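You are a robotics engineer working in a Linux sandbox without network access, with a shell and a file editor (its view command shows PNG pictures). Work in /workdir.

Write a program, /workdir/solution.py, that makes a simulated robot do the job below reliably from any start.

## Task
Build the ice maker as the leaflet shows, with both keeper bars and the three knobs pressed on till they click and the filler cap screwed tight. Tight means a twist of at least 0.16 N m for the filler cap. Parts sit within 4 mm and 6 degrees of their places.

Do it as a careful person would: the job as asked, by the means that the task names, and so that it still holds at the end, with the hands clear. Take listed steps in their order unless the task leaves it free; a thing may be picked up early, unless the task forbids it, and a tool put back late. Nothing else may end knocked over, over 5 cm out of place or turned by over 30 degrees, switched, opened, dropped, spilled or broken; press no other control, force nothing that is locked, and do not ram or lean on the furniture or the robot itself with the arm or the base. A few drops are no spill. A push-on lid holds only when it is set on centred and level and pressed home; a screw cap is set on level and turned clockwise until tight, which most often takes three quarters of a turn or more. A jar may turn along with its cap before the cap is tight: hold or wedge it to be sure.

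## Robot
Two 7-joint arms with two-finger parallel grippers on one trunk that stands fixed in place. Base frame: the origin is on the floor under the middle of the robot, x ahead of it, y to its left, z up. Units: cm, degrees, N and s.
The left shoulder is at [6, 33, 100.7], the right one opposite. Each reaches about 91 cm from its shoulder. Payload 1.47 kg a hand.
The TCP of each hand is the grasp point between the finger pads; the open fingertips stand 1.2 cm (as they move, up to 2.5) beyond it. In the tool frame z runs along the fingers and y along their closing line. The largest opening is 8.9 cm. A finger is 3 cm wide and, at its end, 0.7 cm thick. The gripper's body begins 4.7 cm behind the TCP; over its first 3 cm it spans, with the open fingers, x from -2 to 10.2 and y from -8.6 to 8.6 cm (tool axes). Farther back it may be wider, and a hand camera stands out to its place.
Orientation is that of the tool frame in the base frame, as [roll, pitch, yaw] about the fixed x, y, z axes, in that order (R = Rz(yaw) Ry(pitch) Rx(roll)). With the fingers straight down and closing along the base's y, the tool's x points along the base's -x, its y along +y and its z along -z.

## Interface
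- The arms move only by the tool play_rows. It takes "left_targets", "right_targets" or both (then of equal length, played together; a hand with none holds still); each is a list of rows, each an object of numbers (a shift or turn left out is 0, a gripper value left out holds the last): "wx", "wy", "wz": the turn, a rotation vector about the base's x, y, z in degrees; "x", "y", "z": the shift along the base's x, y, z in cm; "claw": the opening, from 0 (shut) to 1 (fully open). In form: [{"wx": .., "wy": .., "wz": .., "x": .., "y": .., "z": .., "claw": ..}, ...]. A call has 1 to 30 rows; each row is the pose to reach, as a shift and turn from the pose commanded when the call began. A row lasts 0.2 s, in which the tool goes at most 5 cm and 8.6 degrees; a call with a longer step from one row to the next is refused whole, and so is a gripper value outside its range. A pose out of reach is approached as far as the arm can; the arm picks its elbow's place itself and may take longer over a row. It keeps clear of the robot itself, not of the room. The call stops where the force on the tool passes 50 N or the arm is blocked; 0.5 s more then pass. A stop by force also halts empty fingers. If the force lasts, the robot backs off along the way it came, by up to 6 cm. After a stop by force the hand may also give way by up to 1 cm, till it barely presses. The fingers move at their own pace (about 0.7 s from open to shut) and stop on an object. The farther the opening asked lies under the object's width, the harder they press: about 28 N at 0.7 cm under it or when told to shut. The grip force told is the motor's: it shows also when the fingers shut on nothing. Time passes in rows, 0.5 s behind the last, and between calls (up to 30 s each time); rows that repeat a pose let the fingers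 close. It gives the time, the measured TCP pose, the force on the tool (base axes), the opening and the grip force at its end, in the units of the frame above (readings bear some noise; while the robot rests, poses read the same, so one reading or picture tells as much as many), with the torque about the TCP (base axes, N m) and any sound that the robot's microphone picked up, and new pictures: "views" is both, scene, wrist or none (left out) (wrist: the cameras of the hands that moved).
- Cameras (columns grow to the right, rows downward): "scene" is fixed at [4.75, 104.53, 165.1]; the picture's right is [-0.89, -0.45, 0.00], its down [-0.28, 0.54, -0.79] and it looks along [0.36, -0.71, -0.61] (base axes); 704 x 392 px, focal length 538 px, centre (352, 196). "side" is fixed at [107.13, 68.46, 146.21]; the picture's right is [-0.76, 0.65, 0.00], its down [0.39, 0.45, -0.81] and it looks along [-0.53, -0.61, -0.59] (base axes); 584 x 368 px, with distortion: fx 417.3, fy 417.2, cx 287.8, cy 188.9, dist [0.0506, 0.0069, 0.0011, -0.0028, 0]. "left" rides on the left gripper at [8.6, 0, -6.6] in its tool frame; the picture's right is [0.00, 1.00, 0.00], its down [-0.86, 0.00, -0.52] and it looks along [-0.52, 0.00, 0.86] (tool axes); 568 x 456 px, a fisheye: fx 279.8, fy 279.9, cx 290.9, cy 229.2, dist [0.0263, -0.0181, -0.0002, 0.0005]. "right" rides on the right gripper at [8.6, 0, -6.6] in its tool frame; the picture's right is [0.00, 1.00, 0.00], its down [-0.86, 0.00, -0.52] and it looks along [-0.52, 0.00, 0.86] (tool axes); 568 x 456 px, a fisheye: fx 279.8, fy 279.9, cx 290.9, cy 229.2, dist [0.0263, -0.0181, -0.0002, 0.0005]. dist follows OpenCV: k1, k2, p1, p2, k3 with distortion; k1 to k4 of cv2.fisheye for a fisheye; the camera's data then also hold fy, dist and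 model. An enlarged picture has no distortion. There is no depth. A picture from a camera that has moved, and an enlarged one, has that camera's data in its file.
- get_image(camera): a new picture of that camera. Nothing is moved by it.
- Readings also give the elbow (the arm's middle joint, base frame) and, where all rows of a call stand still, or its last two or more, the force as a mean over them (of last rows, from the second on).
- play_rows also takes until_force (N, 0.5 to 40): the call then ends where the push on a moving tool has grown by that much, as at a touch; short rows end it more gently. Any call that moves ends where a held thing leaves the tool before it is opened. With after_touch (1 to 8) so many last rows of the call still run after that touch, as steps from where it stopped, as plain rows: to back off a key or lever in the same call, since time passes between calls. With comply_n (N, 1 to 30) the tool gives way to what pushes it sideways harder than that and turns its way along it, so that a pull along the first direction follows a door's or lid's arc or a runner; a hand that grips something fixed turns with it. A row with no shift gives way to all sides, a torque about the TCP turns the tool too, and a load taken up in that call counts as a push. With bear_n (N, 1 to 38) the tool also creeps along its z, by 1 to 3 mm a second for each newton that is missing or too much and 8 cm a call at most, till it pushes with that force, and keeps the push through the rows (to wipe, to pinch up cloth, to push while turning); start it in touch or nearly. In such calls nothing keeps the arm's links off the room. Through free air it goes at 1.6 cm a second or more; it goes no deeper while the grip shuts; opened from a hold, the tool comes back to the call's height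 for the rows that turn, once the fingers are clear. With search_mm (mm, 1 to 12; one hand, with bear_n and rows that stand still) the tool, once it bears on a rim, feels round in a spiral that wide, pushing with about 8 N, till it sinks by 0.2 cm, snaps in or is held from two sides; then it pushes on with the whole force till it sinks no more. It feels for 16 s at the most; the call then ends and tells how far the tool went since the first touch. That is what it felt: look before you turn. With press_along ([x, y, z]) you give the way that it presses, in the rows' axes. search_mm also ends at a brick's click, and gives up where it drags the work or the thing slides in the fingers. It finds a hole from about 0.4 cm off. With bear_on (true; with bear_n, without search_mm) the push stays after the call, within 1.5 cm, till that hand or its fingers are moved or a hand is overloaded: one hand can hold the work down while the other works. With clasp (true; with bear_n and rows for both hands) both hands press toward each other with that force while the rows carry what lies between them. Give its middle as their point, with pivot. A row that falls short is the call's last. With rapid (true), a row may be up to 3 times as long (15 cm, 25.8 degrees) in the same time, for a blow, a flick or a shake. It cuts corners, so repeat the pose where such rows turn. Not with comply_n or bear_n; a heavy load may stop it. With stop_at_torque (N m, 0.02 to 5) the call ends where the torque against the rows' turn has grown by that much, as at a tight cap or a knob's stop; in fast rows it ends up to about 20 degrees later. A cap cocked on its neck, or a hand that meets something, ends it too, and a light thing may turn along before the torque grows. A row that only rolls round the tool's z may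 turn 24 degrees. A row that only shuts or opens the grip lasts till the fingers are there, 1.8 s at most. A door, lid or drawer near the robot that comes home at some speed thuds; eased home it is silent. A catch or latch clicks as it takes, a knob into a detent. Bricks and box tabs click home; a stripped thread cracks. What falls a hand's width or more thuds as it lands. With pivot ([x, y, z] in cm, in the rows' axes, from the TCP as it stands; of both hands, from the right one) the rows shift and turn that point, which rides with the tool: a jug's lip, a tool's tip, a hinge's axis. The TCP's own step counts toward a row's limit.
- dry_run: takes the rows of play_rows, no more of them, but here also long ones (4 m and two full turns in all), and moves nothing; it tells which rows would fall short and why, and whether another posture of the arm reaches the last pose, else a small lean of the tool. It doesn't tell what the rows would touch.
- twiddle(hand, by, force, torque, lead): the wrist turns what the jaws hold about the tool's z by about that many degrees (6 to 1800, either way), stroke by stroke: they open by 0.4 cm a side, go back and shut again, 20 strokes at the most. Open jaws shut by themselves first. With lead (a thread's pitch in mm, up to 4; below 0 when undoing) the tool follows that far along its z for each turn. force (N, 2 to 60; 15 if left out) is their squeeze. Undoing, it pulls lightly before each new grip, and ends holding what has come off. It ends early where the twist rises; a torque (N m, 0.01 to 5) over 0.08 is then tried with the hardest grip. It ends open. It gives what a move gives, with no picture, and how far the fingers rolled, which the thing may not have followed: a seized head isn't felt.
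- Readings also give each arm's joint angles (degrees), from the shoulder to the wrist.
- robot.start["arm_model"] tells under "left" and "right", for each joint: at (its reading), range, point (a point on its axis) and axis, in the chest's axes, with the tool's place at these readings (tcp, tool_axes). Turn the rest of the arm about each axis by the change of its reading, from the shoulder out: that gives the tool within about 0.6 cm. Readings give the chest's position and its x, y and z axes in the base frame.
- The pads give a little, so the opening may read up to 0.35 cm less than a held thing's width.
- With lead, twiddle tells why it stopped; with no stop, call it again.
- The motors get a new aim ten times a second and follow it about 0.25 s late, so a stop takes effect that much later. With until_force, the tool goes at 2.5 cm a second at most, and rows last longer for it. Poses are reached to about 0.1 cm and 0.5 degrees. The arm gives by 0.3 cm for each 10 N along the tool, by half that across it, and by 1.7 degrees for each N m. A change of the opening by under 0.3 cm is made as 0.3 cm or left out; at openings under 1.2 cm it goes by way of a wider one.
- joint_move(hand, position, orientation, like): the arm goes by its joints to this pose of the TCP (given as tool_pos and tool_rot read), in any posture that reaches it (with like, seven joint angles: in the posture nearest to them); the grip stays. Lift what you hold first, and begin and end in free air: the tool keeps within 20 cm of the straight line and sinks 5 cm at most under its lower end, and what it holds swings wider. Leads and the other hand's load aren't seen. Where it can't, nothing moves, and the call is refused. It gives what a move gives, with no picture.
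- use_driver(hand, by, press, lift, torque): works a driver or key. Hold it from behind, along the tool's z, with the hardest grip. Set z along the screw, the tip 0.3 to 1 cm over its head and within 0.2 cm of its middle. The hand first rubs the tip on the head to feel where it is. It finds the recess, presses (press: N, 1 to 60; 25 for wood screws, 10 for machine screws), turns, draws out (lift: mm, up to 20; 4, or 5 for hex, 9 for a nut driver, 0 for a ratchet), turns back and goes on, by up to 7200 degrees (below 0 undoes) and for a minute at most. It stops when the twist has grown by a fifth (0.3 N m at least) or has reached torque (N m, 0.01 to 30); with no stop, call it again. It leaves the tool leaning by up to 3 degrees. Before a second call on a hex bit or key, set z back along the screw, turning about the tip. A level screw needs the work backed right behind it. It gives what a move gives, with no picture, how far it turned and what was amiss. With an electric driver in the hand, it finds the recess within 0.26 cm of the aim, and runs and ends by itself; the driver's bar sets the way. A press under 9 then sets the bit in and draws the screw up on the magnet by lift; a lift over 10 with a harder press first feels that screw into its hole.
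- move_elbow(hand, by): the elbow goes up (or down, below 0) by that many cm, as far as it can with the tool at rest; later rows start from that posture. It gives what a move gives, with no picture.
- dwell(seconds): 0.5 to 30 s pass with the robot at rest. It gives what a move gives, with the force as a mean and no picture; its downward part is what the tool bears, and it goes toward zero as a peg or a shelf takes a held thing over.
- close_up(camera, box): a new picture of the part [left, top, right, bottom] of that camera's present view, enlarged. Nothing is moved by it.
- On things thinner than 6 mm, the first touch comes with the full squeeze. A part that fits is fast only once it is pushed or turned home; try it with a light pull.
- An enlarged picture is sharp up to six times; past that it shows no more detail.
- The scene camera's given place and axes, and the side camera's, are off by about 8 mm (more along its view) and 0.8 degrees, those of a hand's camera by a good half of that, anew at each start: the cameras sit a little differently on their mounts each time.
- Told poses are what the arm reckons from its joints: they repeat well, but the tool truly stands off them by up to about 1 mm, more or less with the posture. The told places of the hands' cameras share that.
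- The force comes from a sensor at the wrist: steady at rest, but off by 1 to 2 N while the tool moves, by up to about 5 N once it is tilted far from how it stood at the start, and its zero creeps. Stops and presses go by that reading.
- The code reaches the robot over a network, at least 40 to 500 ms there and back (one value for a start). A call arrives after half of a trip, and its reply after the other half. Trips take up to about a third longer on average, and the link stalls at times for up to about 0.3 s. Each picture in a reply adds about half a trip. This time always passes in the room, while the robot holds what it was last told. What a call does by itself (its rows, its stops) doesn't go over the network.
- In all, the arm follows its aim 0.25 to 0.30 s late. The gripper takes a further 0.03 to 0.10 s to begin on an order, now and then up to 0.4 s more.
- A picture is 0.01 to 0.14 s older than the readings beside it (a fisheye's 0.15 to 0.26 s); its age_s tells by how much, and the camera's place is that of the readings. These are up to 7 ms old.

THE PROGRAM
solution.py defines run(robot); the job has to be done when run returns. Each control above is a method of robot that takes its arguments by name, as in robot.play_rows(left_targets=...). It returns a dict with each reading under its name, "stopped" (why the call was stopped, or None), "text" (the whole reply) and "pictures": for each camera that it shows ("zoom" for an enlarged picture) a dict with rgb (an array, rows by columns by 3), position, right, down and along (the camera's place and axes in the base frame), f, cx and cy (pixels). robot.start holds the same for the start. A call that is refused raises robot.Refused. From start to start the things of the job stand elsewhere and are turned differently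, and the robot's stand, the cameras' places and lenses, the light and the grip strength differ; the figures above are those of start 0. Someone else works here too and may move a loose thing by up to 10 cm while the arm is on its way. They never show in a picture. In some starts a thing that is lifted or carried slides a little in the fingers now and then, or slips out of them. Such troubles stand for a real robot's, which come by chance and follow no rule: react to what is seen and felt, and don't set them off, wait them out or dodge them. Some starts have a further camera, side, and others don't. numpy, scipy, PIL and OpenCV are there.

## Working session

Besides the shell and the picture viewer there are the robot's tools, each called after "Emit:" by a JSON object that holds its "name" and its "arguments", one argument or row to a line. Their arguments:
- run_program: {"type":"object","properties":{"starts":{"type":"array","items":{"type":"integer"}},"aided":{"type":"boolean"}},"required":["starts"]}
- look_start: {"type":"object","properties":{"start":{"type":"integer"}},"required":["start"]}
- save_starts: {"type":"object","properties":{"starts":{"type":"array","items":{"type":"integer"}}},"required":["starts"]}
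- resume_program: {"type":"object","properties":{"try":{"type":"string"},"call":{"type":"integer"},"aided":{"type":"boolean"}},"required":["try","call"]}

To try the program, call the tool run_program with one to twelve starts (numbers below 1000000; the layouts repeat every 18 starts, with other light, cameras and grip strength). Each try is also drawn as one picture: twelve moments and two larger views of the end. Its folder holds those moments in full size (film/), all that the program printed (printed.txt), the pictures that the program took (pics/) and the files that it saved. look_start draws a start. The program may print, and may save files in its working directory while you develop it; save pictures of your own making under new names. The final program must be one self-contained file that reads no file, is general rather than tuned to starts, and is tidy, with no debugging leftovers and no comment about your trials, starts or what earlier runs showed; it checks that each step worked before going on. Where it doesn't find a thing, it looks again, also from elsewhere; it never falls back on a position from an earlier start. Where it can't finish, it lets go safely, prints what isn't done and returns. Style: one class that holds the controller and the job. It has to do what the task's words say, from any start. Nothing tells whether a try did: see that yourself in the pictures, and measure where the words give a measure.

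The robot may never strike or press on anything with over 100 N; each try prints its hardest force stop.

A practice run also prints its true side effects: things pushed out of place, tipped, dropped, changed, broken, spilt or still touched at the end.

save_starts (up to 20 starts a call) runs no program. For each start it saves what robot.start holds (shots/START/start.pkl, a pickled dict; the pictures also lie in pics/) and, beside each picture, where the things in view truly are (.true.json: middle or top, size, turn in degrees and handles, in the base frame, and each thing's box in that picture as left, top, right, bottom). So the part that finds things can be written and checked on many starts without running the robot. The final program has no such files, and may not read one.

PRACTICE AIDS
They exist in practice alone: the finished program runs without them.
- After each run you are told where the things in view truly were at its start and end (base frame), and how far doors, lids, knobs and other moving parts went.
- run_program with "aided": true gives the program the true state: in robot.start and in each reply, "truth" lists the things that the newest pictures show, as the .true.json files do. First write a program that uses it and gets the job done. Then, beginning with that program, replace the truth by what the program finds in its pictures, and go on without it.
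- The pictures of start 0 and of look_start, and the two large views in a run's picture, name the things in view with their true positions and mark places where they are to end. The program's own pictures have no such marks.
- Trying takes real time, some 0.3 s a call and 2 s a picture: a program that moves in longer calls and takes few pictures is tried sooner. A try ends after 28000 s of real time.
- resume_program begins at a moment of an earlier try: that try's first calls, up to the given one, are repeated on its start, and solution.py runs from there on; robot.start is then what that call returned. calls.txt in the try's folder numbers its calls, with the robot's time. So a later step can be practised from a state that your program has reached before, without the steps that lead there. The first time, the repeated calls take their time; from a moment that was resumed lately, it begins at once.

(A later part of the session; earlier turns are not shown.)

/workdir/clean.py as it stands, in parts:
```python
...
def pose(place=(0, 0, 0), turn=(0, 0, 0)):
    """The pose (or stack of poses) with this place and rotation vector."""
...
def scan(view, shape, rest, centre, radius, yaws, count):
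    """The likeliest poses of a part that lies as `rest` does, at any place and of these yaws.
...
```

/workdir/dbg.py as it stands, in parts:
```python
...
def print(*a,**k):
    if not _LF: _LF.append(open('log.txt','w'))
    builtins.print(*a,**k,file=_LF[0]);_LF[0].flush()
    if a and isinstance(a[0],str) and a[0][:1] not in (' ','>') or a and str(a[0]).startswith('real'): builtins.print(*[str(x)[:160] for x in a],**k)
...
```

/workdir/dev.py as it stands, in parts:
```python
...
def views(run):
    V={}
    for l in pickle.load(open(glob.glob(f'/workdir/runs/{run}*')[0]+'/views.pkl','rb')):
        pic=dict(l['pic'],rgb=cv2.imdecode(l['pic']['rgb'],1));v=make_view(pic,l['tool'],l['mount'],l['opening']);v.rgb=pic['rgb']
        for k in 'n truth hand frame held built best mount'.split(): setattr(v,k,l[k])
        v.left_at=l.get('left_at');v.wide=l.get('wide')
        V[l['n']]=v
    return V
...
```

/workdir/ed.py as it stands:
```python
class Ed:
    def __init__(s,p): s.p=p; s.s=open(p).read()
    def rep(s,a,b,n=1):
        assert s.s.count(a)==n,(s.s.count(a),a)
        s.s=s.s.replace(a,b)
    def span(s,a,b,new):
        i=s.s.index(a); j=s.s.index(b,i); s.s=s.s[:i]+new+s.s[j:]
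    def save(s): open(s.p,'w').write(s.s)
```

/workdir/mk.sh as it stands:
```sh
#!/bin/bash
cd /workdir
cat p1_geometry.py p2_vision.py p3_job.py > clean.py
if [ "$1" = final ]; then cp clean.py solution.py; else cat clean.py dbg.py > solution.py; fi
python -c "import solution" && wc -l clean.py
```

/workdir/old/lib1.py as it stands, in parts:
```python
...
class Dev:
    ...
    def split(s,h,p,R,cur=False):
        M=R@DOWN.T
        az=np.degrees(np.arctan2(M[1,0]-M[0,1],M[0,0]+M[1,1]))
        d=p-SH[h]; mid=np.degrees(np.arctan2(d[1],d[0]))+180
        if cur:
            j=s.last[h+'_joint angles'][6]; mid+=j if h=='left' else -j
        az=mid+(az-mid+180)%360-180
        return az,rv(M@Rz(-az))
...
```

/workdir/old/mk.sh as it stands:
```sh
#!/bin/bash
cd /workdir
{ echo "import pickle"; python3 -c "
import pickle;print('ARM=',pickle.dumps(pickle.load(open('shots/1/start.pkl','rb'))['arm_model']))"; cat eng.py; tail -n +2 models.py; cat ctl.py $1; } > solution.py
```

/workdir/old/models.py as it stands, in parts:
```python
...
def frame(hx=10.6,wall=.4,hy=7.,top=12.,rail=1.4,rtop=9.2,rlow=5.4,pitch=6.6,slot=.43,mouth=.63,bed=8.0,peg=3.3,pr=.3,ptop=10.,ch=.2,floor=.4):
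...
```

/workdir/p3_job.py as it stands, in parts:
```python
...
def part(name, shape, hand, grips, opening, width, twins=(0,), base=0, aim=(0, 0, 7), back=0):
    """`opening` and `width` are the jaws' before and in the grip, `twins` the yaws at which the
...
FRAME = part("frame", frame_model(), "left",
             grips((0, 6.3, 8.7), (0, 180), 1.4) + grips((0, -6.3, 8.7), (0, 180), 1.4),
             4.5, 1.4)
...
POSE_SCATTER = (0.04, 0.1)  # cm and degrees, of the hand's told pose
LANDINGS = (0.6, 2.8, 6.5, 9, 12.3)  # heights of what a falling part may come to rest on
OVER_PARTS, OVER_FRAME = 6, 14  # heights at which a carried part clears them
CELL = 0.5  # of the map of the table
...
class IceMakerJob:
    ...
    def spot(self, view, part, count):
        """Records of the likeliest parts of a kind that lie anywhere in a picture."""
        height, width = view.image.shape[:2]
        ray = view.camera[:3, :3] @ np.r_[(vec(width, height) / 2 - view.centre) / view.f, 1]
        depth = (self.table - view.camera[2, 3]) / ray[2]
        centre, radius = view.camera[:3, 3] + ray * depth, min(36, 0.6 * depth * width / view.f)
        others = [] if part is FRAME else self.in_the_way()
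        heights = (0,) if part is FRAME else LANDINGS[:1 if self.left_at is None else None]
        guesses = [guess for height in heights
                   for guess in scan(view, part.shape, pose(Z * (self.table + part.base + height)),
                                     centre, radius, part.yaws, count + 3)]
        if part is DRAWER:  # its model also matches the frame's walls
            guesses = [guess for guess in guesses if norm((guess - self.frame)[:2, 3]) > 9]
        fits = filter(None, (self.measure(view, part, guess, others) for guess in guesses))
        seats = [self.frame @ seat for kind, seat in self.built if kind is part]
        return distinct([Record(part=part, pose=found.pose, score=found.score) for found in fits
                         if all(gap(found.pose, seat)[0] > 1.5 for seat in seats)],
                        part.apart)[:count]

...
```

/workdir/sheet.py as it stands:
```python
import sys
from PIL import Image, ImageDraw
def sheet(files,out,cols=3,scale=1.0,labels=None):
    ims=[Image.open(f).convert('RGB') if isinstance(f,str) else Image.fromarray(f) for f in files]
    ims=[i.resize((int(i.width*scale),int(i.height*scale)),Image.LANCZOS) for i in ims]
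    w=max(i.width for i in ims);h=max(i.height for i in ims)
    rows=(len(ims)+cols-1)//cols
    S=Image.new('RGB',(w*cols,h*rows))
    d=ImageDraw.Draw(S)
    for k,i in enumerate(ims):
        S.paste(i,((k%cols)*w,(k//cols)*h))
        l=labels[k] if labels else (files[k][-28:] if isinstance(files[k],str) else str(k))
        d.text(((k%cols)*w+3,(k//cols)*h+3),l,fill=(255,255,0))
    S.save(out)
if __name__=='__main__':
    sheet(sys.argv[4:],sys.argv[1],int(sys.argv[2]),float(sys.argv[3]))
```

```bash
cd /workdir && sed -n 500,970p p3_job.py
```

```text
        for view in views:
            self.take_note(view, DRAWER)
        self.take_note(views[-1], COVER)

    # ------------------------------------------------------------------------ handling

    def plan_grip(self, part, lying, goal):
        """The part's pose (of those that are alike) and a grip that reaches both it and the goal."""
        obstacles = [(thing.part.shape, thing.pose) for thing in self.loose]
        obstacles += [] if part is FRAME else self.in_the_way()
        outline = hand_outline(part.opening, part.width)
        shoulder = ARMS[part.hand].shoulder
        options = []
        for start in (lying @ pose(turn=Z * yaw) for yaw in part.twins):
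            for grip in part.grips:
                swept = np.r_[carried(start @ grip, outline), carried(above(start @ grip), outline)]
                room = min([clearance(carried(inv(m), swept), shape.solids)
                            for shape, m in obstacles] + [0.8])
                twist = sum(angle_between(m[:2, 0], (m[:3, 3] - shoulder)[:2])
                            for m in (start @ grip, goal @ grip))
                options.append((twist / 100 + angle_between(grip[:3, 2], -Z) / 8 - 6 * room,
                                start, grip))
        for _, start, grip in sorted(options, key=lambda option: option[0]):
            if self.reaches(part.hand, *(shifted(m @ grip, Z * 7) for m in (start, goal))):
                return start, grip
        return None

    def examine(self, part, guess, goal):
        """Measures a loose part from close by. Returns its pose and the grip, or None."""
        plan = self.plan_grip(part, guess, goal)
        for _ in range(3):
            if not plan:
                break
            lying, grip = plan
            view = self.hover(part, lying, lying @ grip)
            found = self.measure(view, part, lying, [] if part is FRAME else self.in_the_way())
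            if not found or found.agreement < 0.6 or (found.key is not None and found.key < 0.4):
                return None
            plan = self.plan_grip(part, found.pose, goal)
            if plan and is_near(lying @ grip, plan[0] @ plan[1], 2.5, 35):
                break
        return plan

    def locate(self, part, goal):
        """Finds a loose part: where it was noted, or else by looking round.

        One that has left the hand comes first, as it may lie in the way of the others.
        """
        def known():
            return [thing for thing in self.loose if thing.part is part]

        views, near = None, vec(self.edge + 20, -20 if part.hand == "right" else 35)
        first = self.frame
        if self.left_at is not None:
            near, first = self.left_at[:3, 3], self.left_at
            if len(known()) < self.missing(part):
                self.take_note(self.overview(part.hand, *near[:2], height=32), part)
        while True:
            if known():
                thing = min(known(), key=lambda t: norm((t.pose - first)[:2, 3]) - 30 * t.score)
                self.loose = [other for other in self.loose if other is not thing]
                found = self.examine(part, thing.pose, goal)
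                if found:
                    return found
                near = thing.pose[:3, 3]
                if views is not None:
                    continue
            views = views or self.sweep(part.hand, near)
            view = next(views, None)
            if view is None:
                raise RuntimeError("it is not to be seen")
            self.take_note(view, part)

    def grasp(self, part, lying, grip):
        hand, goal = part.hand, lying @ grip
        ready = goal @ pose(-5 * Z)
        self.fly(hand, ready, part.opening)
        self.way_out = hand, ready
        self.go(hand, goal, until_force=5)
        self.set_opening(hand, 0)
        if abs(self.opening(hand) - part.width) > 0.3:
            raise RuntimeError("the grip missed")
        self.held = Record(part=part, pose=inv(self.tool(hand)) @ lying, source=lying)
        self.way_out = None

    def holds(self):
        return self.held and self.opening(self.held.part.hand) > self.held.part.width - 0.3

    def held_pose(self):
        return self.tool(self.held.part.hand) @ self.held.pose

    def move_held(self, goal, **options):
        """Moves the held part straight to a pose; tells whether something stopped it."""
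        stopped = self.move(self.held.part.hand, goal @ inv(self.held.pose), **options)
        if not self.holds():
            raise RuntimeError("it slipped out")
        return stopped

    def carry(self, goal, lift=OVER_PARTS):
        """Takes the held part over the goal, turning the way that the wrist allows.

        It goes low, and rises only where it or the hand comes near the frame.
        """
        part, to_tool = self.held.part, inv(self.held.pose)
        hand, start = part.hand, self.held_pose()
        low = self.table + part.base + lift
        high = low if part is FRAME else max(self.table + OVER_FRAME, start[2, 3], goal[2, 3])
        end, angles = self.within_reach(hand, raised_to(goal, high) @ to_tool)
        end = end @ self.held.pose
        spin = yaw_of(end @ inv(start))
        wrist_axis = self.chain(hand, angles)[1][6]
        roll = (angles[6] - self.state[f"{hand}_joint angles"][6]) * np.sign(wrist_axis[2])
        spin += 360 * round((roll - spin) / 360)
        steps = 2 + int(max(abs(spin) / 6.4, norm((end - start)[:2, 3]) / 2.4))
        path = [spun(between(start, spun(end, -spin), share), spin * share)
                for share in np.linspace(0, 1, steps)]
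        for m in path[1:-1]:
            outward = ((m @ to_tool)[:3, 3] - ARMS[hand].shoulder) * (1, 1, 0)
            m[:3, 3] += unit(outward) * max(0, 32 - norm(outward))
        body = np.r_[part.shape.edges[:, :3], carried(to_tool, hand_outline(part.width, part.width))]
        near = [clearance(carried(inv(self.frame) @ m, body) * (1, 1, 0), FRAME_BULK) < 2.5
                for m in path]
        for k, m in enumerate(path):
            m[2, 3] = high if any(near[max(0, k - 1):k + 2]) else low
        path = [m @ to_tool for m in path]
        self.go(hand, self.within_reach(hand, path[0])[0], *path[1:], pace=2.5)

    def aim(self, seat):
        """Holds the part just off its seat, with both measured in one picture."""
        part = self.held.part
        for _ in range(4):
            if self.move_held(self.aim_pose(seat), until_force=6):
                raise RuntimeError("something is in the way")
            self.way_out = part.hand, self.tool(part.hand)
            both = np.r_[extent(part, self.held_pose()), extent(part, self.frame @ seat)]
            view = self.look(part.hand, both, 2 if part.is_long else 4.5)
            self.measure_held(view)
            hides_frame = part is DRAWER
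            if not hides_frame and not self.track(view, [(part.shape, self.held_pose())]):
                raise RuntimeError("the frame is not where it was")
            if is_near(self.held_pose(), self.aim_pose(seat), 0.7, 3):
                return
        raise RuntimeError("the aim does not settle")

    def aim_pose(self, seat):
        part, m = self.held.part, self.frame @ seat
        shift = part.back * away_from_camera(m @ inv(self.held.pose))
        if part is BAR:
            shift = (self.frame - m)[:3, 3] * (0.4, 0.4, 0)
        return shifted(m @ pose(part.aim), shift)

    def measure_held(self, view):
        """Updates how the held part sits between the pads, along which it can slide and turn."""
        part = self.held.part
        spin = 0.5 if part is COVER else 0.05  # only its round neck can turn about the tool's axis
        best = favoured(*(fit(view, part.shape, self.held_pose(),
                              (slide, 0.04, slide, 0.5, turn, max(0.4, spin * turn)),
                              axes=view.tool @ pose(2 * Z))
                          for slide, turn in ((0.05, 1), (0.25, 3), (0.7, 10))))
        if best is None or best.agreement < 0.5:
            raise RuntimeError("it does not sit in the fingers as it should")
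        self.held.pose = inv(view.tool) @ best.pose

    def lower(self, goal, force=4):
        """Lets the held part down on a pose; returns how far above it the part came to rest."""
        self.settle(self.held.part.hand, shifted(goal, Z * 2.2) @ inv(self.held.pose))
        self.move_held(shifted(goal, -0.4 * Z), pace=0.25, until_force=force)
        return (self.held_pose() - goal)[2, 3]

    def let_go(self, retreat=5 * Z):
        part, self.left_at = self.held.part, self.held_pose()
        self.held = self.way_out = None
        self.set_opening(part.hand, part.opening)
        self.move(part.hand, shifted(self.tool(part.hand), retreat))

    def press_home(self, way, **steps):
        """Presses with the shut right fingers on a part that lies at `way`, harder by these steps
        of the hands, and eases off again. Tells whether it clicked."""
        before = self.clicks
        self.way_out = "right", self.tool("right")
        self.set_opening("right", 0)
        unloaded = vec(*self.state["right_contact_force"])
        self.nudge(right=way)
        for count in range(1, 13):
            self.nudge(**steps)
            force = norm(unloaded - self.state["right_contact_force"])
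            if self.clicks > before or force > PRESS_FORCE or self.state["stopped"]:
                break
        if not self.state["stopped"]:
            self.nudge(**{hand: -count * step for hand, step in steps.items()})
        self.move(*self.way_out, pace=1)
        self.way_out = None
        return self.clicks > before

    def put_back(self):
        held = self.held
        self.carry(held.source)
        self.move_held(shifted(held.source, 5 * Z))
        self.move_held(shifted(held.source, -1.0 * Z), pace=0.5, until_force=4)
        self.let_go()
        self.loose.append(Record(part=held.part, pose=held.source, score=1))

    def recover(self, hand, keep):
        """Backs off after a setback. A part still held is put back unless it is to be kept."""
        if not self.holds():
            if self.held:
                self.left_at, self.held = self.held_pose(), None
            self.set_opening(hand, min(FULL_OPENING, self.opening(hand) + 1.5))
        way_out, self.way_out = self.way_out, None
        if way_out:
            self.move(*way_out, pace=1)
        if self.held and not keep:
            self.put_back()

    def attempts(self, hand, what, step, count=6):
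        """Tries a step until it goes through."""
        for attempt in range(count + 1):
            try:
                if attempt:
                    self.recover(hand, keep=attempt % 2)
                if attempt == count:
                    break
                if attempt and not self.held:
                    self.find_frame(hand)
                return step()
            except (RuntimeError, self.robot.Refused) as trouble:
                print(f"{what}: {trouble}")
        raise RuntimeError(f"{what} failed {count} times")

    def check_seat(self, view, part, seat):
        """Judges whether a part that was let go sits in its place; if not, notes it as loose."""
        self.track(view, [(part.shape, self.frame @ seat)])
        found = favoured(*(fit(view, part.shape, self.frame @ seat, (shift,) * 3 + (turn,) * 3,
                               self.in_the_way()) for shift, turn in ((0.12, 1), (0.5, 4))))
        if found and found.agreement > 0.5:
            if is_near(found.pose, self.frame @ seat, 0.33, 3 if part.is_long else 5):
                return
            self.loose.append(Record(part=part, pose=found.pose, score=2))
        raise RuntimeError("it does not sit in its place")

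    def bring(self, part, seat):
        """Fetches a part, unless it is held, and aims it at its seat. Returns the grip."""
        if not self.held:
            self.grasp(part, *self.locate(part, self.frame @ seat @ pose(part.aim)))
        if gap(self.held_pose(), self.aim_pose(seat))[0] > 6:
            self.carry(self.aim_pose(seat))
        self.aim(seat)
        return inv(self.held.pose)

    # ------------------------------------------------------------------------ the steps

    def move_frame(self, yaw, wish, front):
        """Stands the frame on a free place, in two lifts if no one grip reaches both places."""
        goal = self.free_place(yaw, wish, front)
        if not self.plan_grip(FRAME, self.frame, goal):
            halfway = yaw_of(between(self.frame, goal, 0.5))
            self.lift_frame_to(self.free_place(halfway, (self.edge + 14, wish[1]), 0))
        self.lift_frame_to(goal)

    def lift_frame_to(self, goal):
        def step():
            if not self.held:
                found = self.examine(FRAME, self.frame, goal)
                if not found:
                    raise RuntimeError("it is not where it was")
                self.frame = found[0]
                self.grasp(FRAME, *found)
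            room = self.room_map(self.bare)
            swept = [carried(between(self.frame, goal, share), rectangle(-10.6, 10.6, -8, 7))
                     for share in np.linspace(0, 1, 12)]
            turns_far = gap(self.frame, goal)[1] > 120
            self.carry(goal, 1.5 if self.room_at(room, np.concatenate(swept)) > 0.5
                       and not turns_far else 6)
            self.frame = levelled(self.held_pose(), self.table)
            self.lower(goal, 5)
            self.frame = self.stand = goal
            self.let_go()

        self.attempts("left", "moving the frame", step)
        self.left_at = None

    def stand_frame_for_drawer(self):
        """Turns the frame's opening toward the robot, with room for the drawer in front of it."""
        self.survey()
        for _ in range(3):
            self.move_frame(-90, (max(55, self.edge + 20), 8), 14)
            views = self.attempts("left", "calibrating", lambda: self.calibrate(
                "left", ((180, 31), (270, 5), (90, 45), (20, 0))))
            if self.faces_right(views):
                return
            self.frame = self.frame @ pose(turn=Z * 180)
        raise RuntimeError("the frame's opening is not to be seen")

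    def insert_drawer(self, part, seat):
        """Leads the drawer in as far as the hand can follow it, then pushes it home."""
        if not self.held and not is_near(self.frame, self.stand, 3, 12):
            self.stand_frame_for_drawer()
        elif not self.held and self.left_at is not None and self.push_drawer_home("left"):
            return
        self.bring(part, seat)
        self.settle("left", self.frame @ seat @ pose((0, -14.4, 0.25)) @ inv(self.held.pose))
        self.move_held(self.frame @ seat @ pose((0, -9.5, 0.25)), pace=0.5, until_force=5)
        self.move_held(self.frame @ seat @ pose((0, -9.5, -0.3)), pace=0.2, until_force=3)
        self.let_go()
        if not self.push_drawer_home("left"):
            raise RuntimeError("it is not in the frame")

    def push_drawer_home(self, hand):
        """Pushes with the open fingers beside the handle; tells whether it is seen to be home."""
        def pusher(depth):
            return self.frame @ downward((0, -8.7 - depth, 3.3), 270, 35)

        for _ in range(5):
            self.fly(hand, shifted(pusher(9), 13 * Z), FULL_OPENING)
            view = self.look(hand, np.r_[extent(FRAME, self.frame),
                                         extent(DRAWER, self.frame @ pose(-10 * Y))], 1)
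            if not self.track(view, spread=1.2):
                self.find_frame(hand)
                continue
            guesses = [self.frame @ pose((0, -depth, 0.5 - depth / 30), X * depth / 5)
                       for depth in range(0, 15, 2)]
            found = best_of(fit(view, DRAWER.shape, m, (0.15, 0.7, 0.1, 1, 0.3, 1.5),
                                self.in_the_way(), m) for m in guesses)
            if not found or found.agreement < 0.5:
                break
            depth = -(inv(self.frame) @ found.pose)[1, 3]
            if depth < 0.25:
                return True
            if depth > 12.6:
                self.loose.append(Record(part=DRAWER, pose=found.pose, score=2))
                break
            self.go(hand, shifted(pusher(depth + 2), 5 * Z))
            self.way_out = hand, self.tool(hand)
            self.go(hand, pusher(depth + 2), until_force=5)
            self.move(hand, pusher(-0.6), pace=0.4, rest=3, until_force=6)
            self.way_out = None
            self.go(hand, pusher(2.5), shifted(pusher(3), 6 * Z))
        return False

    def stand_frame_for_parts(self):
        """Turns the frame's front to the right, so that one hand can back what the other presses."""
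        self.move_frame(0, (self.edge + 13, -4), 5)
        self.park("left")
        self.attempts("right", "calibrating", lambda: self.calibrate(
            "right", ((180, 31), (90, 5), (270, 45), (270, 0))))
        if not self.attempts("right", DRAWER.name, lambda: self.push_drawer_home("right")):
            print("The drawer is not seen to be home.")
        view = self.overview("right", self.edge + 22, -22)
        for kind in (TRAY, BAR, KNOB, STRAINER, CAP):
            self.take_note(view, kind)

    def insert_resting(self, part, seat):
        """Sets down a part that only lies in its seat, feeling for the seat if it rests high."""
        grip = self.bring(part, seat)
        if self.lower(self.frame @ seat) > 0.3:
            self.move(part.hand, rest=6, bear_n=8, search_mm=3, press_along=[0, 0, -1])
            if (self.held_pose() - self.frame @ seat)[2, 3] > 0.4:
                raise RuntimeError("it rests too high")
        self.let_go()
        self.check_seat(self.hover(part, self.frame @ seat, self.frame @ seat @ grip), part, seat)

    def insert_bar(self, part, seat):
        self.bring(part, seat)
        before = self.clicks
        if self.lower(self.frame @ seat) > 0.45:
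            raise RuntimeError("the holes missed the pegs")
        self.let_go(1.8 * Z)
        if not self.press_home(-1.0 * Z, right=-0.35 * Z) and self.clicks == before:
            self.loose.append(Record(part=part, pose=self.frame @ seat, score=2))
            raise RuntimeError("no click")

    def insert_knob(self, part, seat):
        """Sets a knob on its shaft and presses it home while the left hand backs the frame."""
        def way_left():
            return (self.frame @ seat - self.held_pose())[:3, 3] @ inward

        grip = self.bring(part, seat)
        inward = self.frame[:3, 1]
        brace = self.frame @ downward((0.9 * seat[0, 3], 9.3, 9.2), 270, -20)
        self.fly("left", shifted(brace, 2.5 * inward), 4)
        self.move("left", brace, pace=0.5, until_force=3)
        try:
            self.settle("right", self.frame @ seat @ pose(-2.2 * Y) @ grip)
            self.move_held(self.frame @ seat @ pose(0.5 * Y), pace=0.25, until_force=7)
            if way_left() > 1.1:
                self.move("right", rest=6, bear_n=9, search_mm=3, press_along=inward.tolist())
            if way_left() > 1.1:
                raise RuntimeError("the bore missed the shaft")
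            self.let_go((carried(grip, 2.4 * Z)[1] + 3.1) * -inward)
            clicked = self.press_home(inward, right=0.4 * inward, left=-0.45 * inward)
        finally:
            self.move("left", shifted(brace, 4 * inward))
        view = self.view_frame("right", yaw_of(self.frame) + 270, 20)
        if not self.track(view, spread=1.2):
            self.find_frame("right")
        if not clicked:
            self.check_seat(view, part, seat)

    def screw_cap(self):
        """Turns the cap down in strokes, pressing so that the frame does not turn along."""
        def twist():
            return self.state["left_torque"][2] - unloaded

        self.park("right")
        part, grip = CAP_ON_NECK, CAP_ON_NECK.grips[0]
        at = self.frame @ SEATS[CAP.name][0]
        found = fit(self.hover(part, at, at @ grip), part.shape, at, (0.4, 0.4, 0.3, 2, 2, 0.1))
        if not found or found.agreement < 0.6:
            raise RuntimeError("it is not to be seen on the neck")
        start = levelled(found.pose) @ grip
        self.go("left", shifted(start, 4 * Z))
        self.way_out = "left", self.tool("left")
        self.go("left", start, until_force=5)
        for _ in range(9):
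            self.settle("left", start)
            unloaded = self.state["left_torque"][2]
            self.set_opening("left", 0)
            if self.move("left", spun(self.tool("left"), -116), spin=4, rest=0, bear_n=10,
                         stop_at_torque=CAP_TORQUE / 2):
                for _ in range(15):
                    self.command("play_rows", left_targets=[{"wz": -1.5}] * 3, bear_n=12)
                    if twist() > CAP_TORQUE:
                        self.cap_tight = True
                        break
            start = pose((self.tool("left") - start)[:3, 3]) @ start
            self.set_opening("left", part.opening)
            if self.cap_tight:
                break
            self.go("left", start, spin=20)
        else:
            raise RuntimeError("it does not get tight")
        self.way_out = None
        self.move("left", shifted(self.tool("left"), 6 * Z))

    def install(self, part, insert):
        """Has `insert` put all parts of a kind in their seats."""
        self.park("left" if part.hand == "right" else "right")
        for seat in SEATS[part.name]:
            self.attempts(part.hand, part.name, lambda: insert(part, seat))
            self.built.append((part, seat))
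            self.left_at = None

    def build(self):
        self.stand_frame_for_drawer()
        self.install(DRAWER, self.insert_drawer)
        self.stand_frame_for_parts()
        self.install(TRAY, self.insert_resting)
        self.install(BAR, self.insert_bar)
        self.install(KNOB, self.insert_knob)
        self.install(COVER, self.insert_resting)
        self.install(STRAINER, self.insert_resting)
        self.install(CAP, self.insert_resting)
        self.attempts("left", "screwing the cap", self.screw_cap, count=3)

    def run(self):
        def lay_down():
            if self.held:
                self.recover(self.held.part.hand, keep=False)

        for stage in (self.build, lay_down, lambda: self.park("right"), lambda: self.park("left")):
            try:
                stage()
            except (RuntimeError, self.robot.Refused) as trouble:
                print(f"Stopped: {trouble}")
        undone = [kind.name for kind in (DRAWER, TRAY, BAR, KNOB, COVER, STRAINER, CAP)
                  if self.missing(kind)] + ["screwing the cap tight"] * (not self.cap_tight)
        print("Not done: " + ", ".join(undone) if undone else "The ice maker is built.")


def run(robot):
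    IceMakerJob(robot).run()
```

```bash
cd /workdir && cat dbg.py; cat t9.py; cat dev.py; cat lg.sh lc.sh
```

```text
# ======================= DEV ONLY =======================
import pickle, time, functools
LOG=[];PICS=[];CNT=[0]
import builtins
_LF=[]
def print(*a,**k):
    if not _LF: _LF.append(open('log.txt','w'))
    builtins.print(*a,**k,file=_LF[0]);_LF[0].flush()
    if a and isinstance(a[0],str) and a[0][:1] not in (' ','>') or a and str(a[0]).startswith('real'): builtins.print(*[str(x)[:160] for x in a],**k)
NAMES={id(p.shape):p.name for p in (FRAME,DRAWER,TRAY,BAR,KNOB,COVER,STRAINER,CAP)}
def _r(a,n=2): return np.round(np.array(a,float),n).tolist()
def _overlay(view,items):
    im=view.image.clip(0,255).astype(np.uint8).copy()
    for sh,m,others in items:
        i=visible_edges(view,sh,m,others)
        if not len(i): continue
        P,T=outline(sh.edges[i],m,view.camera[:3,3]);sl=max(1.1,.04/pixel_size(view,m));n,d,w=nearest_edges(view,P,T,round(2*sl))
        for p,dd,ww in zip(project(view,P),d,w): cv2.circle(im,(int(p[0]*16),int(p[1]*16)),10,(0,255,0) if abs(dd)<sl and ww>.08 else (255,0,0),-1,cv2.LINE_8,4)
    return im[...,::-1]
_fit=fit
def fit(view,shape,guess,spread,others=(),axes=None):
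    f=_fit(view,shape,guess,spread,others,axes);name=NAMES.get(id(shape),'asm')
    if f:
        if not hasattr(view,'best'): view.best={}
        k=(name,tuple((f.pose[:2,3]//4).tolist())) if view.wide else name
        if k not in view.best or f.score>view.best[k][0].score: view.best[k]=(f,shape,others)
        if not view.wide and not QUIET[0]: _pf(name,f,guess,view)
    elif not view.wide and not QUIET[0]: print('    fit',name,'None')
    return f
QUIET=[0]
def _pf(name,f,guess,view):
    print('    fit#%d %s at %s %s moved %s %s a%.2f n%d t%.2f k%s s%.2f'%(view.n,name,_r(f.pose[:3,3]),_r(turn_of(f.pose),1),_r(f.pose[:3,3]-guess[:3,3]),_r(turn_of(f.pose@inv(guess)),1),f.agreement,f.count,f.tint,None if f.key is None else round(f.key,2),f.score))
_mv=make_view
def make_view(picture,tool,mount,opening):
    v=_mv(picture,tool,mount,opening);CNT[0]+=1;v.n=CNT[0];v.wide=False;v.pic=picture;v.mount=mount;PICS.append(v);return v
class Proxy:
    def __init__(s,robot): s.r=robot;s.start=robot.start;s.Refused=robot.Refused;s.truth=None;s.n=0
    def __getattr__(s,name):
        def call(**kw):
            s.n+=1
            drop=name=='play_rows' and DROP[0] is not None
            if drop:
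                key=[k for k in kw if k.endswith('targets')][0];rows=kw[key];k=2+int(DROP[0]*(len(rows)-2));rows=rows[:k+2];rows[min(k,len(rows)-1)]=dict(rows[min(k,len(rows)-1)],claw=DROP[1]);kw[key]=rows;DROP[0]=None
            try: r=getattr(s.r,name)(**kw)
            except s.Refused as e:
                print('  REFUSED',name,str(e)[:300]);raise
            if drop:
                print('  DROP at row',k,r['text'].count('thud'));r=s.r.play_rows(**{key:[{'claw':0}]});r['stopped']='the held thing left the tool (emulated)'
            if name=='close_up': s.truth=r.get('truth');return r
            h=kw.get('hand') or ('right' if 'right_targets' in kw else 'left')
            extra=[l[:150] for l in r['text'].split('\n') if not l.startswith(('left_','right_','chest','t:')) and 'joints allow' not in l and 'stops so far' not in l]
            opt={k:v for k,v in kw.items() if k in('until_force','bear_n','search_mm','stop_at_torque')}
            print('   c%d %s %s %s %s F%s T%s w%.2f q%s e%s t%.0f %s %s'%(s.n,name[:5],h[0],_r(r[h+'_tool_pos']),_r(r[h+'_tool_rot'],1),_r(r[h+'_contact_force'],1),r[h+'_torque'],r[h+'_gripper_width'],[int(a) for a in r[h+'_joint angles']],[int(a) for a in r[h+'_elbow'][1:]],r['t'],opt or '',extra or '') if True else '')
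            return r
        return call
J=IceMakerJob
def wrap(name,after=None,quiet=False):
    f=getattr(J,name)
    @functools.wraps(f)
    def g(self,*a,**k):
        if not quiet: print('>',name,*[x.name if hasattr(x,'name') else _r(x[:3,3],1)+[round(yaw_of(x))] if isinstance(x,np.ndarray) and x.shape==(4,4) else '' for x in a])
        r=f(self,*a,**k)
        if after: after(self,r,*a)
        return r
    setattr(J,name,g)
for n in 'lift_frame_to bring aim examine find_frame put_back check_seat push_drawer_home recover screw_cap'.split(): wrap(n)
def _ov(self,v,*a): v.wide=True
wrap('overview',_ov,True)
def _lk(self,v,*a):
    v.left_at=self.left_at
    v.truth=self.robot.truth;v.hand=a[0];v.frame=self.frame;v.held=self.held and (self.held.part.name,self.held.pose.copy());v.built=[(p.name,s) for p,s in self.built]
    if v.truth and TRUTH: print('    truth#%d'%v.n,[(t['name'].split()[-1],t['centre'],t['yaw'],t['tilt']) for t in v.truth if 'centre' in t and norm(vec(*t['centre'])-np.mean(a[1],axis=0))<7 and 'board' not in t['name']])
wrap('look',_lk,True)
wrap('spot',lambda s,r,v,p,c: print('  spot#%d'%v.n,p.name,[(_r(t.pose[:3,3],1),round(yaw_of(t.pose)),round(float(t.score),2)) for t in r]),True)
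wrap('calibrate',lambda s,r,h,a: print('  CAL',h,_r((inv(CAMERA_MOUNT)@s.mounts[h])[:3,3],3),_r(turn_of(inv(CAMERA_MOUNT)@s.mounts[h]),3),'frame',_r(s.frame[:3,3],3),round(yaw_of(s.frame),2)))
def _sv(s,r): print('  edge',s.edge,'wood',s.wood,'frame',_r(s.frame[:3,3]),yaw_of(s.frame));cv2.imwrite('map.png',(s.bare*160+s.seen*80).astype(np.uint8).T[::-1,::-1])
wrap('survey',_sv)
wrap('faces_right',lambda s,r,v: print('  faces_right',r),True)
wrap('lower',lambda s,r,*a: print('  LOWER rest %.2f'%r,'rel',_r((inv(s.frame)@s.held_pose())[:3,3])),True)
wrap('press_home',lambda s,r,*a: print('  PRESS',r),True)
wrap('measure_held',lambda s,r,v: print('  HELD',_r(s.held.pose[:3,3]),_r(turn_of(s.held.pose),1)),True)
_me=J.measure
def _measure(self,view,part,guess,others=()):
    QUIET[0]=1;r=_me(self,view,part,guess,others);QUIET[0]=0
    if not view.wide:
        if r: _pf(part.name,r,guess,view)
        elif part.name in getattr(view,'best',{}): print('    REJECTED',end='');_pf(part.name,view.best[part.name][0],guess,view)
    return r
J.measure=_measure
_ls=least_squares
def least_squares(*a,**k):
    r=_ls(*a,**k);print('  cal cost %.1f'%r.cost);return r
TRUTH=True
DROP=[None,0];P_DROP=0.65
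_carry=J.carry
def carry(self,*a):
    import zlib
    if not hasattr(self,'rng'): self.rng=np.random.default_rng(zlib.crc32(self.robot.start['pictures']['scene']['rgb'].tobytes()));self.drops={}
    k=(self.held.part.name,len(self.built))
    if self.held.part is not FRAME and self.drops.get(k,0)<2 and self.rng.random()<P_DROP:
        self.drops[k]=self.drops.get(k,0)+1;DROP[:]=self.rng.random(),min(1,(self.held.part.width+2)/FULL_OPENING)
    return _carry(self,*a)
J.carry=carry
_install=J.install
def install(self,part,insert):
    try: _install(self,part,insert)
    except RuntimeError as e:
        if not P_DROP or part is DRAWER: raise
        print('SKIPPED',e);self.left_at=None
J.install=install
def run(robot):
    t=time.time();job=J(Proxy(robot))
    try: job.run()
    finally:
        for v in PICS:
            cv2.imwrite('f%03d.jpg'%v.n,_overlay(v,[(sh,f.pose,o) for f,sh,o in getattr(v,'best',{}).values() if not v.wide or f.agreement>.5]),[1,92])
        pickle.dump([dict(n=v.n,pic=dict(v.pic,rgb=cv2.imencode('.png',v.pic['rgb'])[1]),tool=v.tool,mount=v.mount,opening=v.opening,truth=v.truth,hand=v.hand,frame=v.frame,held=v.held,built=v.built,left_at=v.left_at,wide=v.wide,best={k:f.pose for k,(f,_,_) in getattr(v,'best',{}).items()}) for v in PICS],open('views.pkl','wb'))
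        print('real %.0f s, cpu %.0f s, pictures %d, calls %d'%(time.time()-t,time.process_time(),CNT[0],job.robot.n))
from dev import *
V=views('017_start12')
st=pickle.load(open('shots/12/start.pkl','rb'))
class R: start=st
J=IceMakerJob(R)
for n in (22,27,28,44,47):
    v=V[n]
    if not v.truth: continue
    J.frame=v.frame;J.built=[(P[a.split()[-1]],s) for a,s in v.built];J.left_at=np.eye(4)
    part=TRAY if n<40 else KNOB
    t=time.time();r=J.spot(v,part,J.missing(part))
    print(n,round(time.time()-t,1),[(x.pose[:3,3].round(1),round(x.score,2)) for x in r],[t['centre'] for t in v.truth if part.name in t['name']])
t=time.time();print(J.plan_grip(CAP,pose((40,-30,74.8)),J.frame@pose((0,0,20))) is None,time.time()-t)
import pickle,time,sys
exec(open('/workdir/p1_geometry.py').read()+open('/workdir/p2_vision.py').read()+open('/workdir/p3_job.py').read())
np.set_printoptions(suppress=True,precision=3,linewidth=170)
P={p.name.split()[-1]:p for p in (FRAME,DRAWER,TRAY,BAR,KNOB,COVER,STRAINER,CAP)}
def overlay(view,items,others=(),k=1,r=.7):
    im=view.image.clip(0,255).astype(np.uint8).copy()
    if k!=1: im=cv2.resize(view.rgb,None,fx=k,fy=k,interpolation=cv2.INTER_CUBIC)
    for sh,m in items:
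        i=visible_edges(view,sh,m,others)
        if not len(i): continue
        Q,T=outline(sh.edges[i],m,view.camera[:3,3]);sl=max(1.1,.04/pixel_size(view,m));n,d,w=nearest_edges(view,Q,T,round(2*sl))
        for p,dd,ww in zip((project(view,Q)+.5)*k-.5,d,w): cv2.circle(im,(int(p[0]*16),int(p[1]*16)),int(16*r),(0,255,0) if abs(dd)<sl and ww>.08 else (255,0,0),-1,cv2.LINE_8,4)
    return im[...,::-1]
import glob
def views(run):
    V={}
    for l in pickle.load(open(glob.glob(f'/workdir/runs/{run}*')[0]+'/views.pkl','rb')):
        pic=dict(l['pic'],rgb=cv2.imdecode(l['pic']['rgb'],1));v=make_view(pic,l['tool'],l['mount'],l['opening']);v.rgb=pic['rgb']
        for k in 'n truth hand frame held built best mount'.split(): setattr(v,k,l[k])
        v.left_at=l.get('left_at');v.wide=l.get('wide')
        V[l['n']]=v
    return V
def oldviews(path,mounts=None):
    V=[]
    for l in pickle.load(open(path,'rb')):
        T=pose(l['pose'][0]);T[:3,:3]=l['pose'][1];m=CAMERA_MOUNT
        if mounts: m=m@pose(mounts[l['hand']][:3],mounts[l['hand']][3:])
        v=make_view(l['pic'],T,m,l['width']);v.truth=l['truth'];v.tag=l['tag'];v.hand=l['hand'];v.rgb=l['pic']['rgb'];V.append(v)
    return V
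M1={'left':vec(0.022,0.148,-0.414,0.045,0.345,-0.224),'right':vec(0.17,0.118,0.067,0.345,0.073,-0.244)}
def show(f): return '%s %s a%.2f n%d t%.2f k%s s%.2f'%(f.pose[:3,3].round(2),turn_of(f.pose).round(1),f.agreement,f.count,f.tint,None if f.key is None else round(f.key,2),f.score) if f else 'None'
def boost(im):
    lo,hi=np.percentile(im,(1,99));return (np.clip((im-lo)/(hi-lo),0,1)**.7*255).astype(np.uint8)
#!/bin/bash
# lg.sh run [from-pattern] [n]  brief log
grep -v "^   c[0-9]" runs/$1*/log.txt | grep -v -E "truth#|cal cost" | awk -v p="${2:-.}" '$0~p{f=1} f' | cut -c1-${W:-165} | head -${3:-80}
#!/bin/bash
# lc.sh run from-pattern n  full log w/o joints
awk -v p="$2" '$0~p{f=1} f' runs/$1*/log.txt | sed 's/q\[[^]]*\] e\[[^]]*\]//; s/play_ //; s/, /,/g' | cut -c1-${W:-170} | head -${3:-50}
```

```bash
cd /workdir && ls runs/ && cat > t10.py <<'E'
from dev import *
V=views('017_start12')
ims=[]
for n in (22,27,28,44,47):
    v=V[n]
    print(n,v.rgb.shape,v.camera[:3,3].round(1),[(t['name'].split()[-1],t['centre'],t['yaw'],t['tilt']) for t in (v.truth or []) if 'tray' in t['name'] or 'knob' in t['name']])
    cv2.imwrite(f'/tmp/v{n}.png',v.rgb[...,::-1])
E
python t10.py; python sheet.py /tmp/s.png 3 0.8 /tmp/v22.png /tmp/v27.png /tmp/v28.png /tmp/v44.png /tmp/v47.png
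```

```text
002_start0
003_start1
004_start1
005_start1
006_start1
007_start1
008_start1
009_start1
010_start1
011_start1
012_start1
013_start0
013_start10
013_start11
013_start12
013_start2
013_start3
013_start4
013_start5
013_start6
013_start7
013_start8
013_start9
014_start1
015_start1
016_start0
016_start11
016_start12
016_start7
017_start0
017_start11
017_start12
017_start7
018_start11
018_start15
018_start4
018_start9
019_start22
019_start27
019_start28
019_start30
22 (568, 568, 3) [ 65.2 -28.5  93.8] [('tray', [57.5, -17.0, 76.5], -82.0, 90), ('tray', [58.1, -28.0, 76.5], -90.0, 90), ('tray', [58.1, -36.8, 76.5], -90.0, 90), ('knob', [36.2, -16.2, 76.2], -90.0, 90), ('knob', [36.2, -21.8, 76.2], -90.0, 90), ('knob', [36.2, -27.4, 76.2], -90.0, 90)]
27 (568, 568, 3) [ 59.4 -37.1 106.8] [('tray', [57.5, -17.0, 76.5], -82.0, 90), ('tray', [50.2, 7.0, 82.3], 0.0, 90), ('tray', [58.2, -36.6, 76.5], -90.0, 90), ('knob', [36.2, -16.2, 76.2], -90.0, 90), ('knob', [36.2, -21.8, 76.2], -90.0, 90), ('knob', [36.2, -27.4, 76.2], -90.0, 90)]
28 (568, 568, 3) [ 65.3 -37.   93.7] [('tray', [57.5, -17.0, 76.5], -82.0, 90), ('tray', [50.2, 7.0, 82.3], 0.0, 90), ('tray', [58.2, -36.6, 76.5], -90.0, 90), ('knob', [36.2, -16.2, 76.2], -90.0, 90), ('knob', [36.2, -21.8, 76.2], -90.0, 90), ('knob', [36.2, -27.4, 76.2], -90.0, 90)]
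44 (568, 568, 3) [ 41.7 -22.2  91.9] [('tray', [37.4, 7.3, 82.3], 0.0, 90), ('tray', [50.6, 7.3, 82.3], 0.0, 90), ('tray', [44.1, 7.2, 82.3], 0.0, 90), ('knob', [48.5, -5.5, 75.4], -12.0, 90), ('knob', [36.2, -21.8, 76.2], -90.0, 90), ('knob', [36.2, -27.4, 76.2], -90.0, 90)]
47 (568, 568, 3) [ 44.2   7.9 106.7] [('tray', [38.1, 8.8, 82.3], 2.0, 90), ('tray', [51.3, 9.3, 82.3], 2.0, 90), ('tray', [44.7, 9.0, 82.3], 2.0, 90), ('knob', [48.5, -5.5, 75.4], -12.0, 90), ('knob', [51.6, 1.7, 82.4], 2.0, 90), ('knob', [36.2, -27.4, 76.2], -90.0, 90)]
```

View /tmp/s.png

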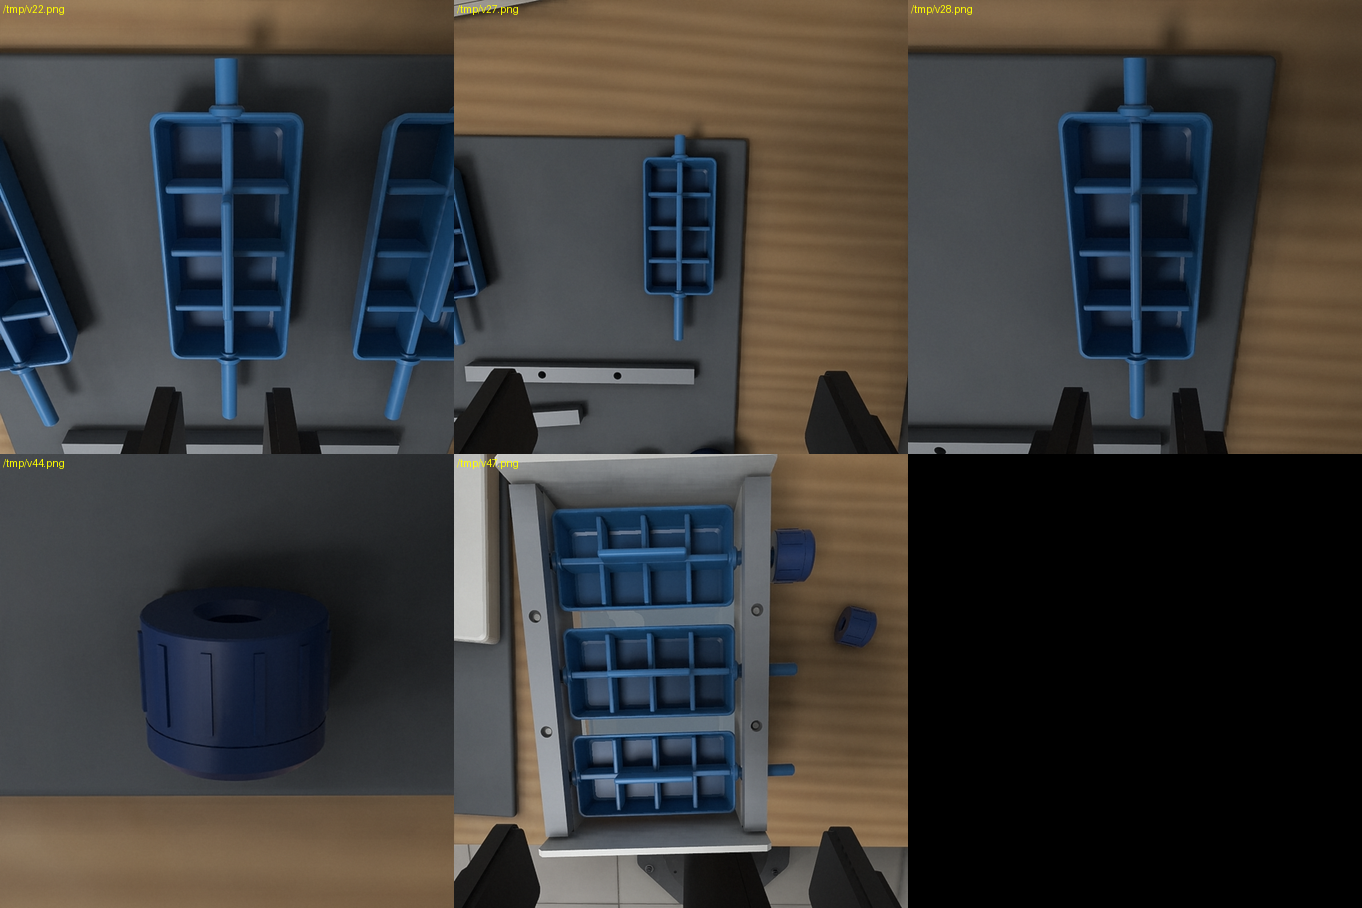

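```bash
cd /workdir && cp p3_job.py old/p3_019b.py && python - <<'E'
from ed import Ed
e=Ed('p3_job.py')
e.rep('''        heights = (0,) if part is FRAME else LANDINGS[:1 if self.left_at is None else None]
        guesses = [guess for height in heights
                   for guess in scan(view, part.shape, pose(Z * (self.table + part.base + height)),
                                     centre, radius, part.yaws, count + 3)]
''','''        regions = [(0 if part is FRAME else 0.6, centre, radius)]
        if self.left_at is not None:
            regions += [(ON_PARTS, centre, radius)] + [(h, self.frame[:2, 3], 13) for h in ON_FRAME]
        guesses = [guess for height, *region in regions
                   for guess in scan(view, part.shape, pose(Z * (self.table + part.base + height)),
                                     *region, part.yaws, count + 3)]
''')
e.rep('''LANDINGS = (0.6, 2.8, 6.5, 9, 12.3)  # heights of what a falling part may come to rest on
''','''ON_PARTS, ON_FRAME = 2.8, (6.5, 9, 12.3)  # heights at which a falling part may come to rest
''')
e.save()
E
sed -i 's/^DROP=\[None,0\];P_DROP=.*/DROP=[None,0];P_DROP=0.0/' dbg.py && ./mk.sh && python t9.py
```

```text
1608 clean.py
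22 9.1 [(array([ 59.3, -36.8,  74.8]), np.float64(1.26)), (array([ 59.3, -27.9,  74.8]), np.float64(1.2))] [[57.5, -17.0, 76.5], [58.1, -28.0, 76.5], [58.1, -36.8, 76.5]]
27 6.9 [(array([ 59.3, -36.6,  74.8]), np.float64(1.33))] [[57.5, -17.0, 76.5], [50.2, 7.0, 82.3], [58.2, -36.6, 76.5]]
28 7.2 [(array([ 59.3, -36.6,  74.8]), np.float64(1.24)), (array([ 53.8, -39. ,  73.7]), np.float64(0.81))] [[57.5, -17.0, 76.5], [50.2, 7.0, 82.3], [58.2, -36.6, 76.5]]
44 2.7 [(array([ 36.2, -21.8,  76.2]), np.float64(1.25))] [[48.5, -5.5, 75.4], [36.2, -21.8, 76.2], [36.2, -27.4, 76.2]]
47 21.4 [(array([48.5, -5.5, 75.4]), np.float64(1.18)), (array([45.9,  6.4, 84.3]), np.float64(1.09)), (array([38.3,  6.2, 86.5]), np.float64(1.05))] [[48.5, -5.5, 75.4], [51.6, 1.7, 82.4], [36.2, -27.4, 76.2]]
False 0.02184772491455078
```

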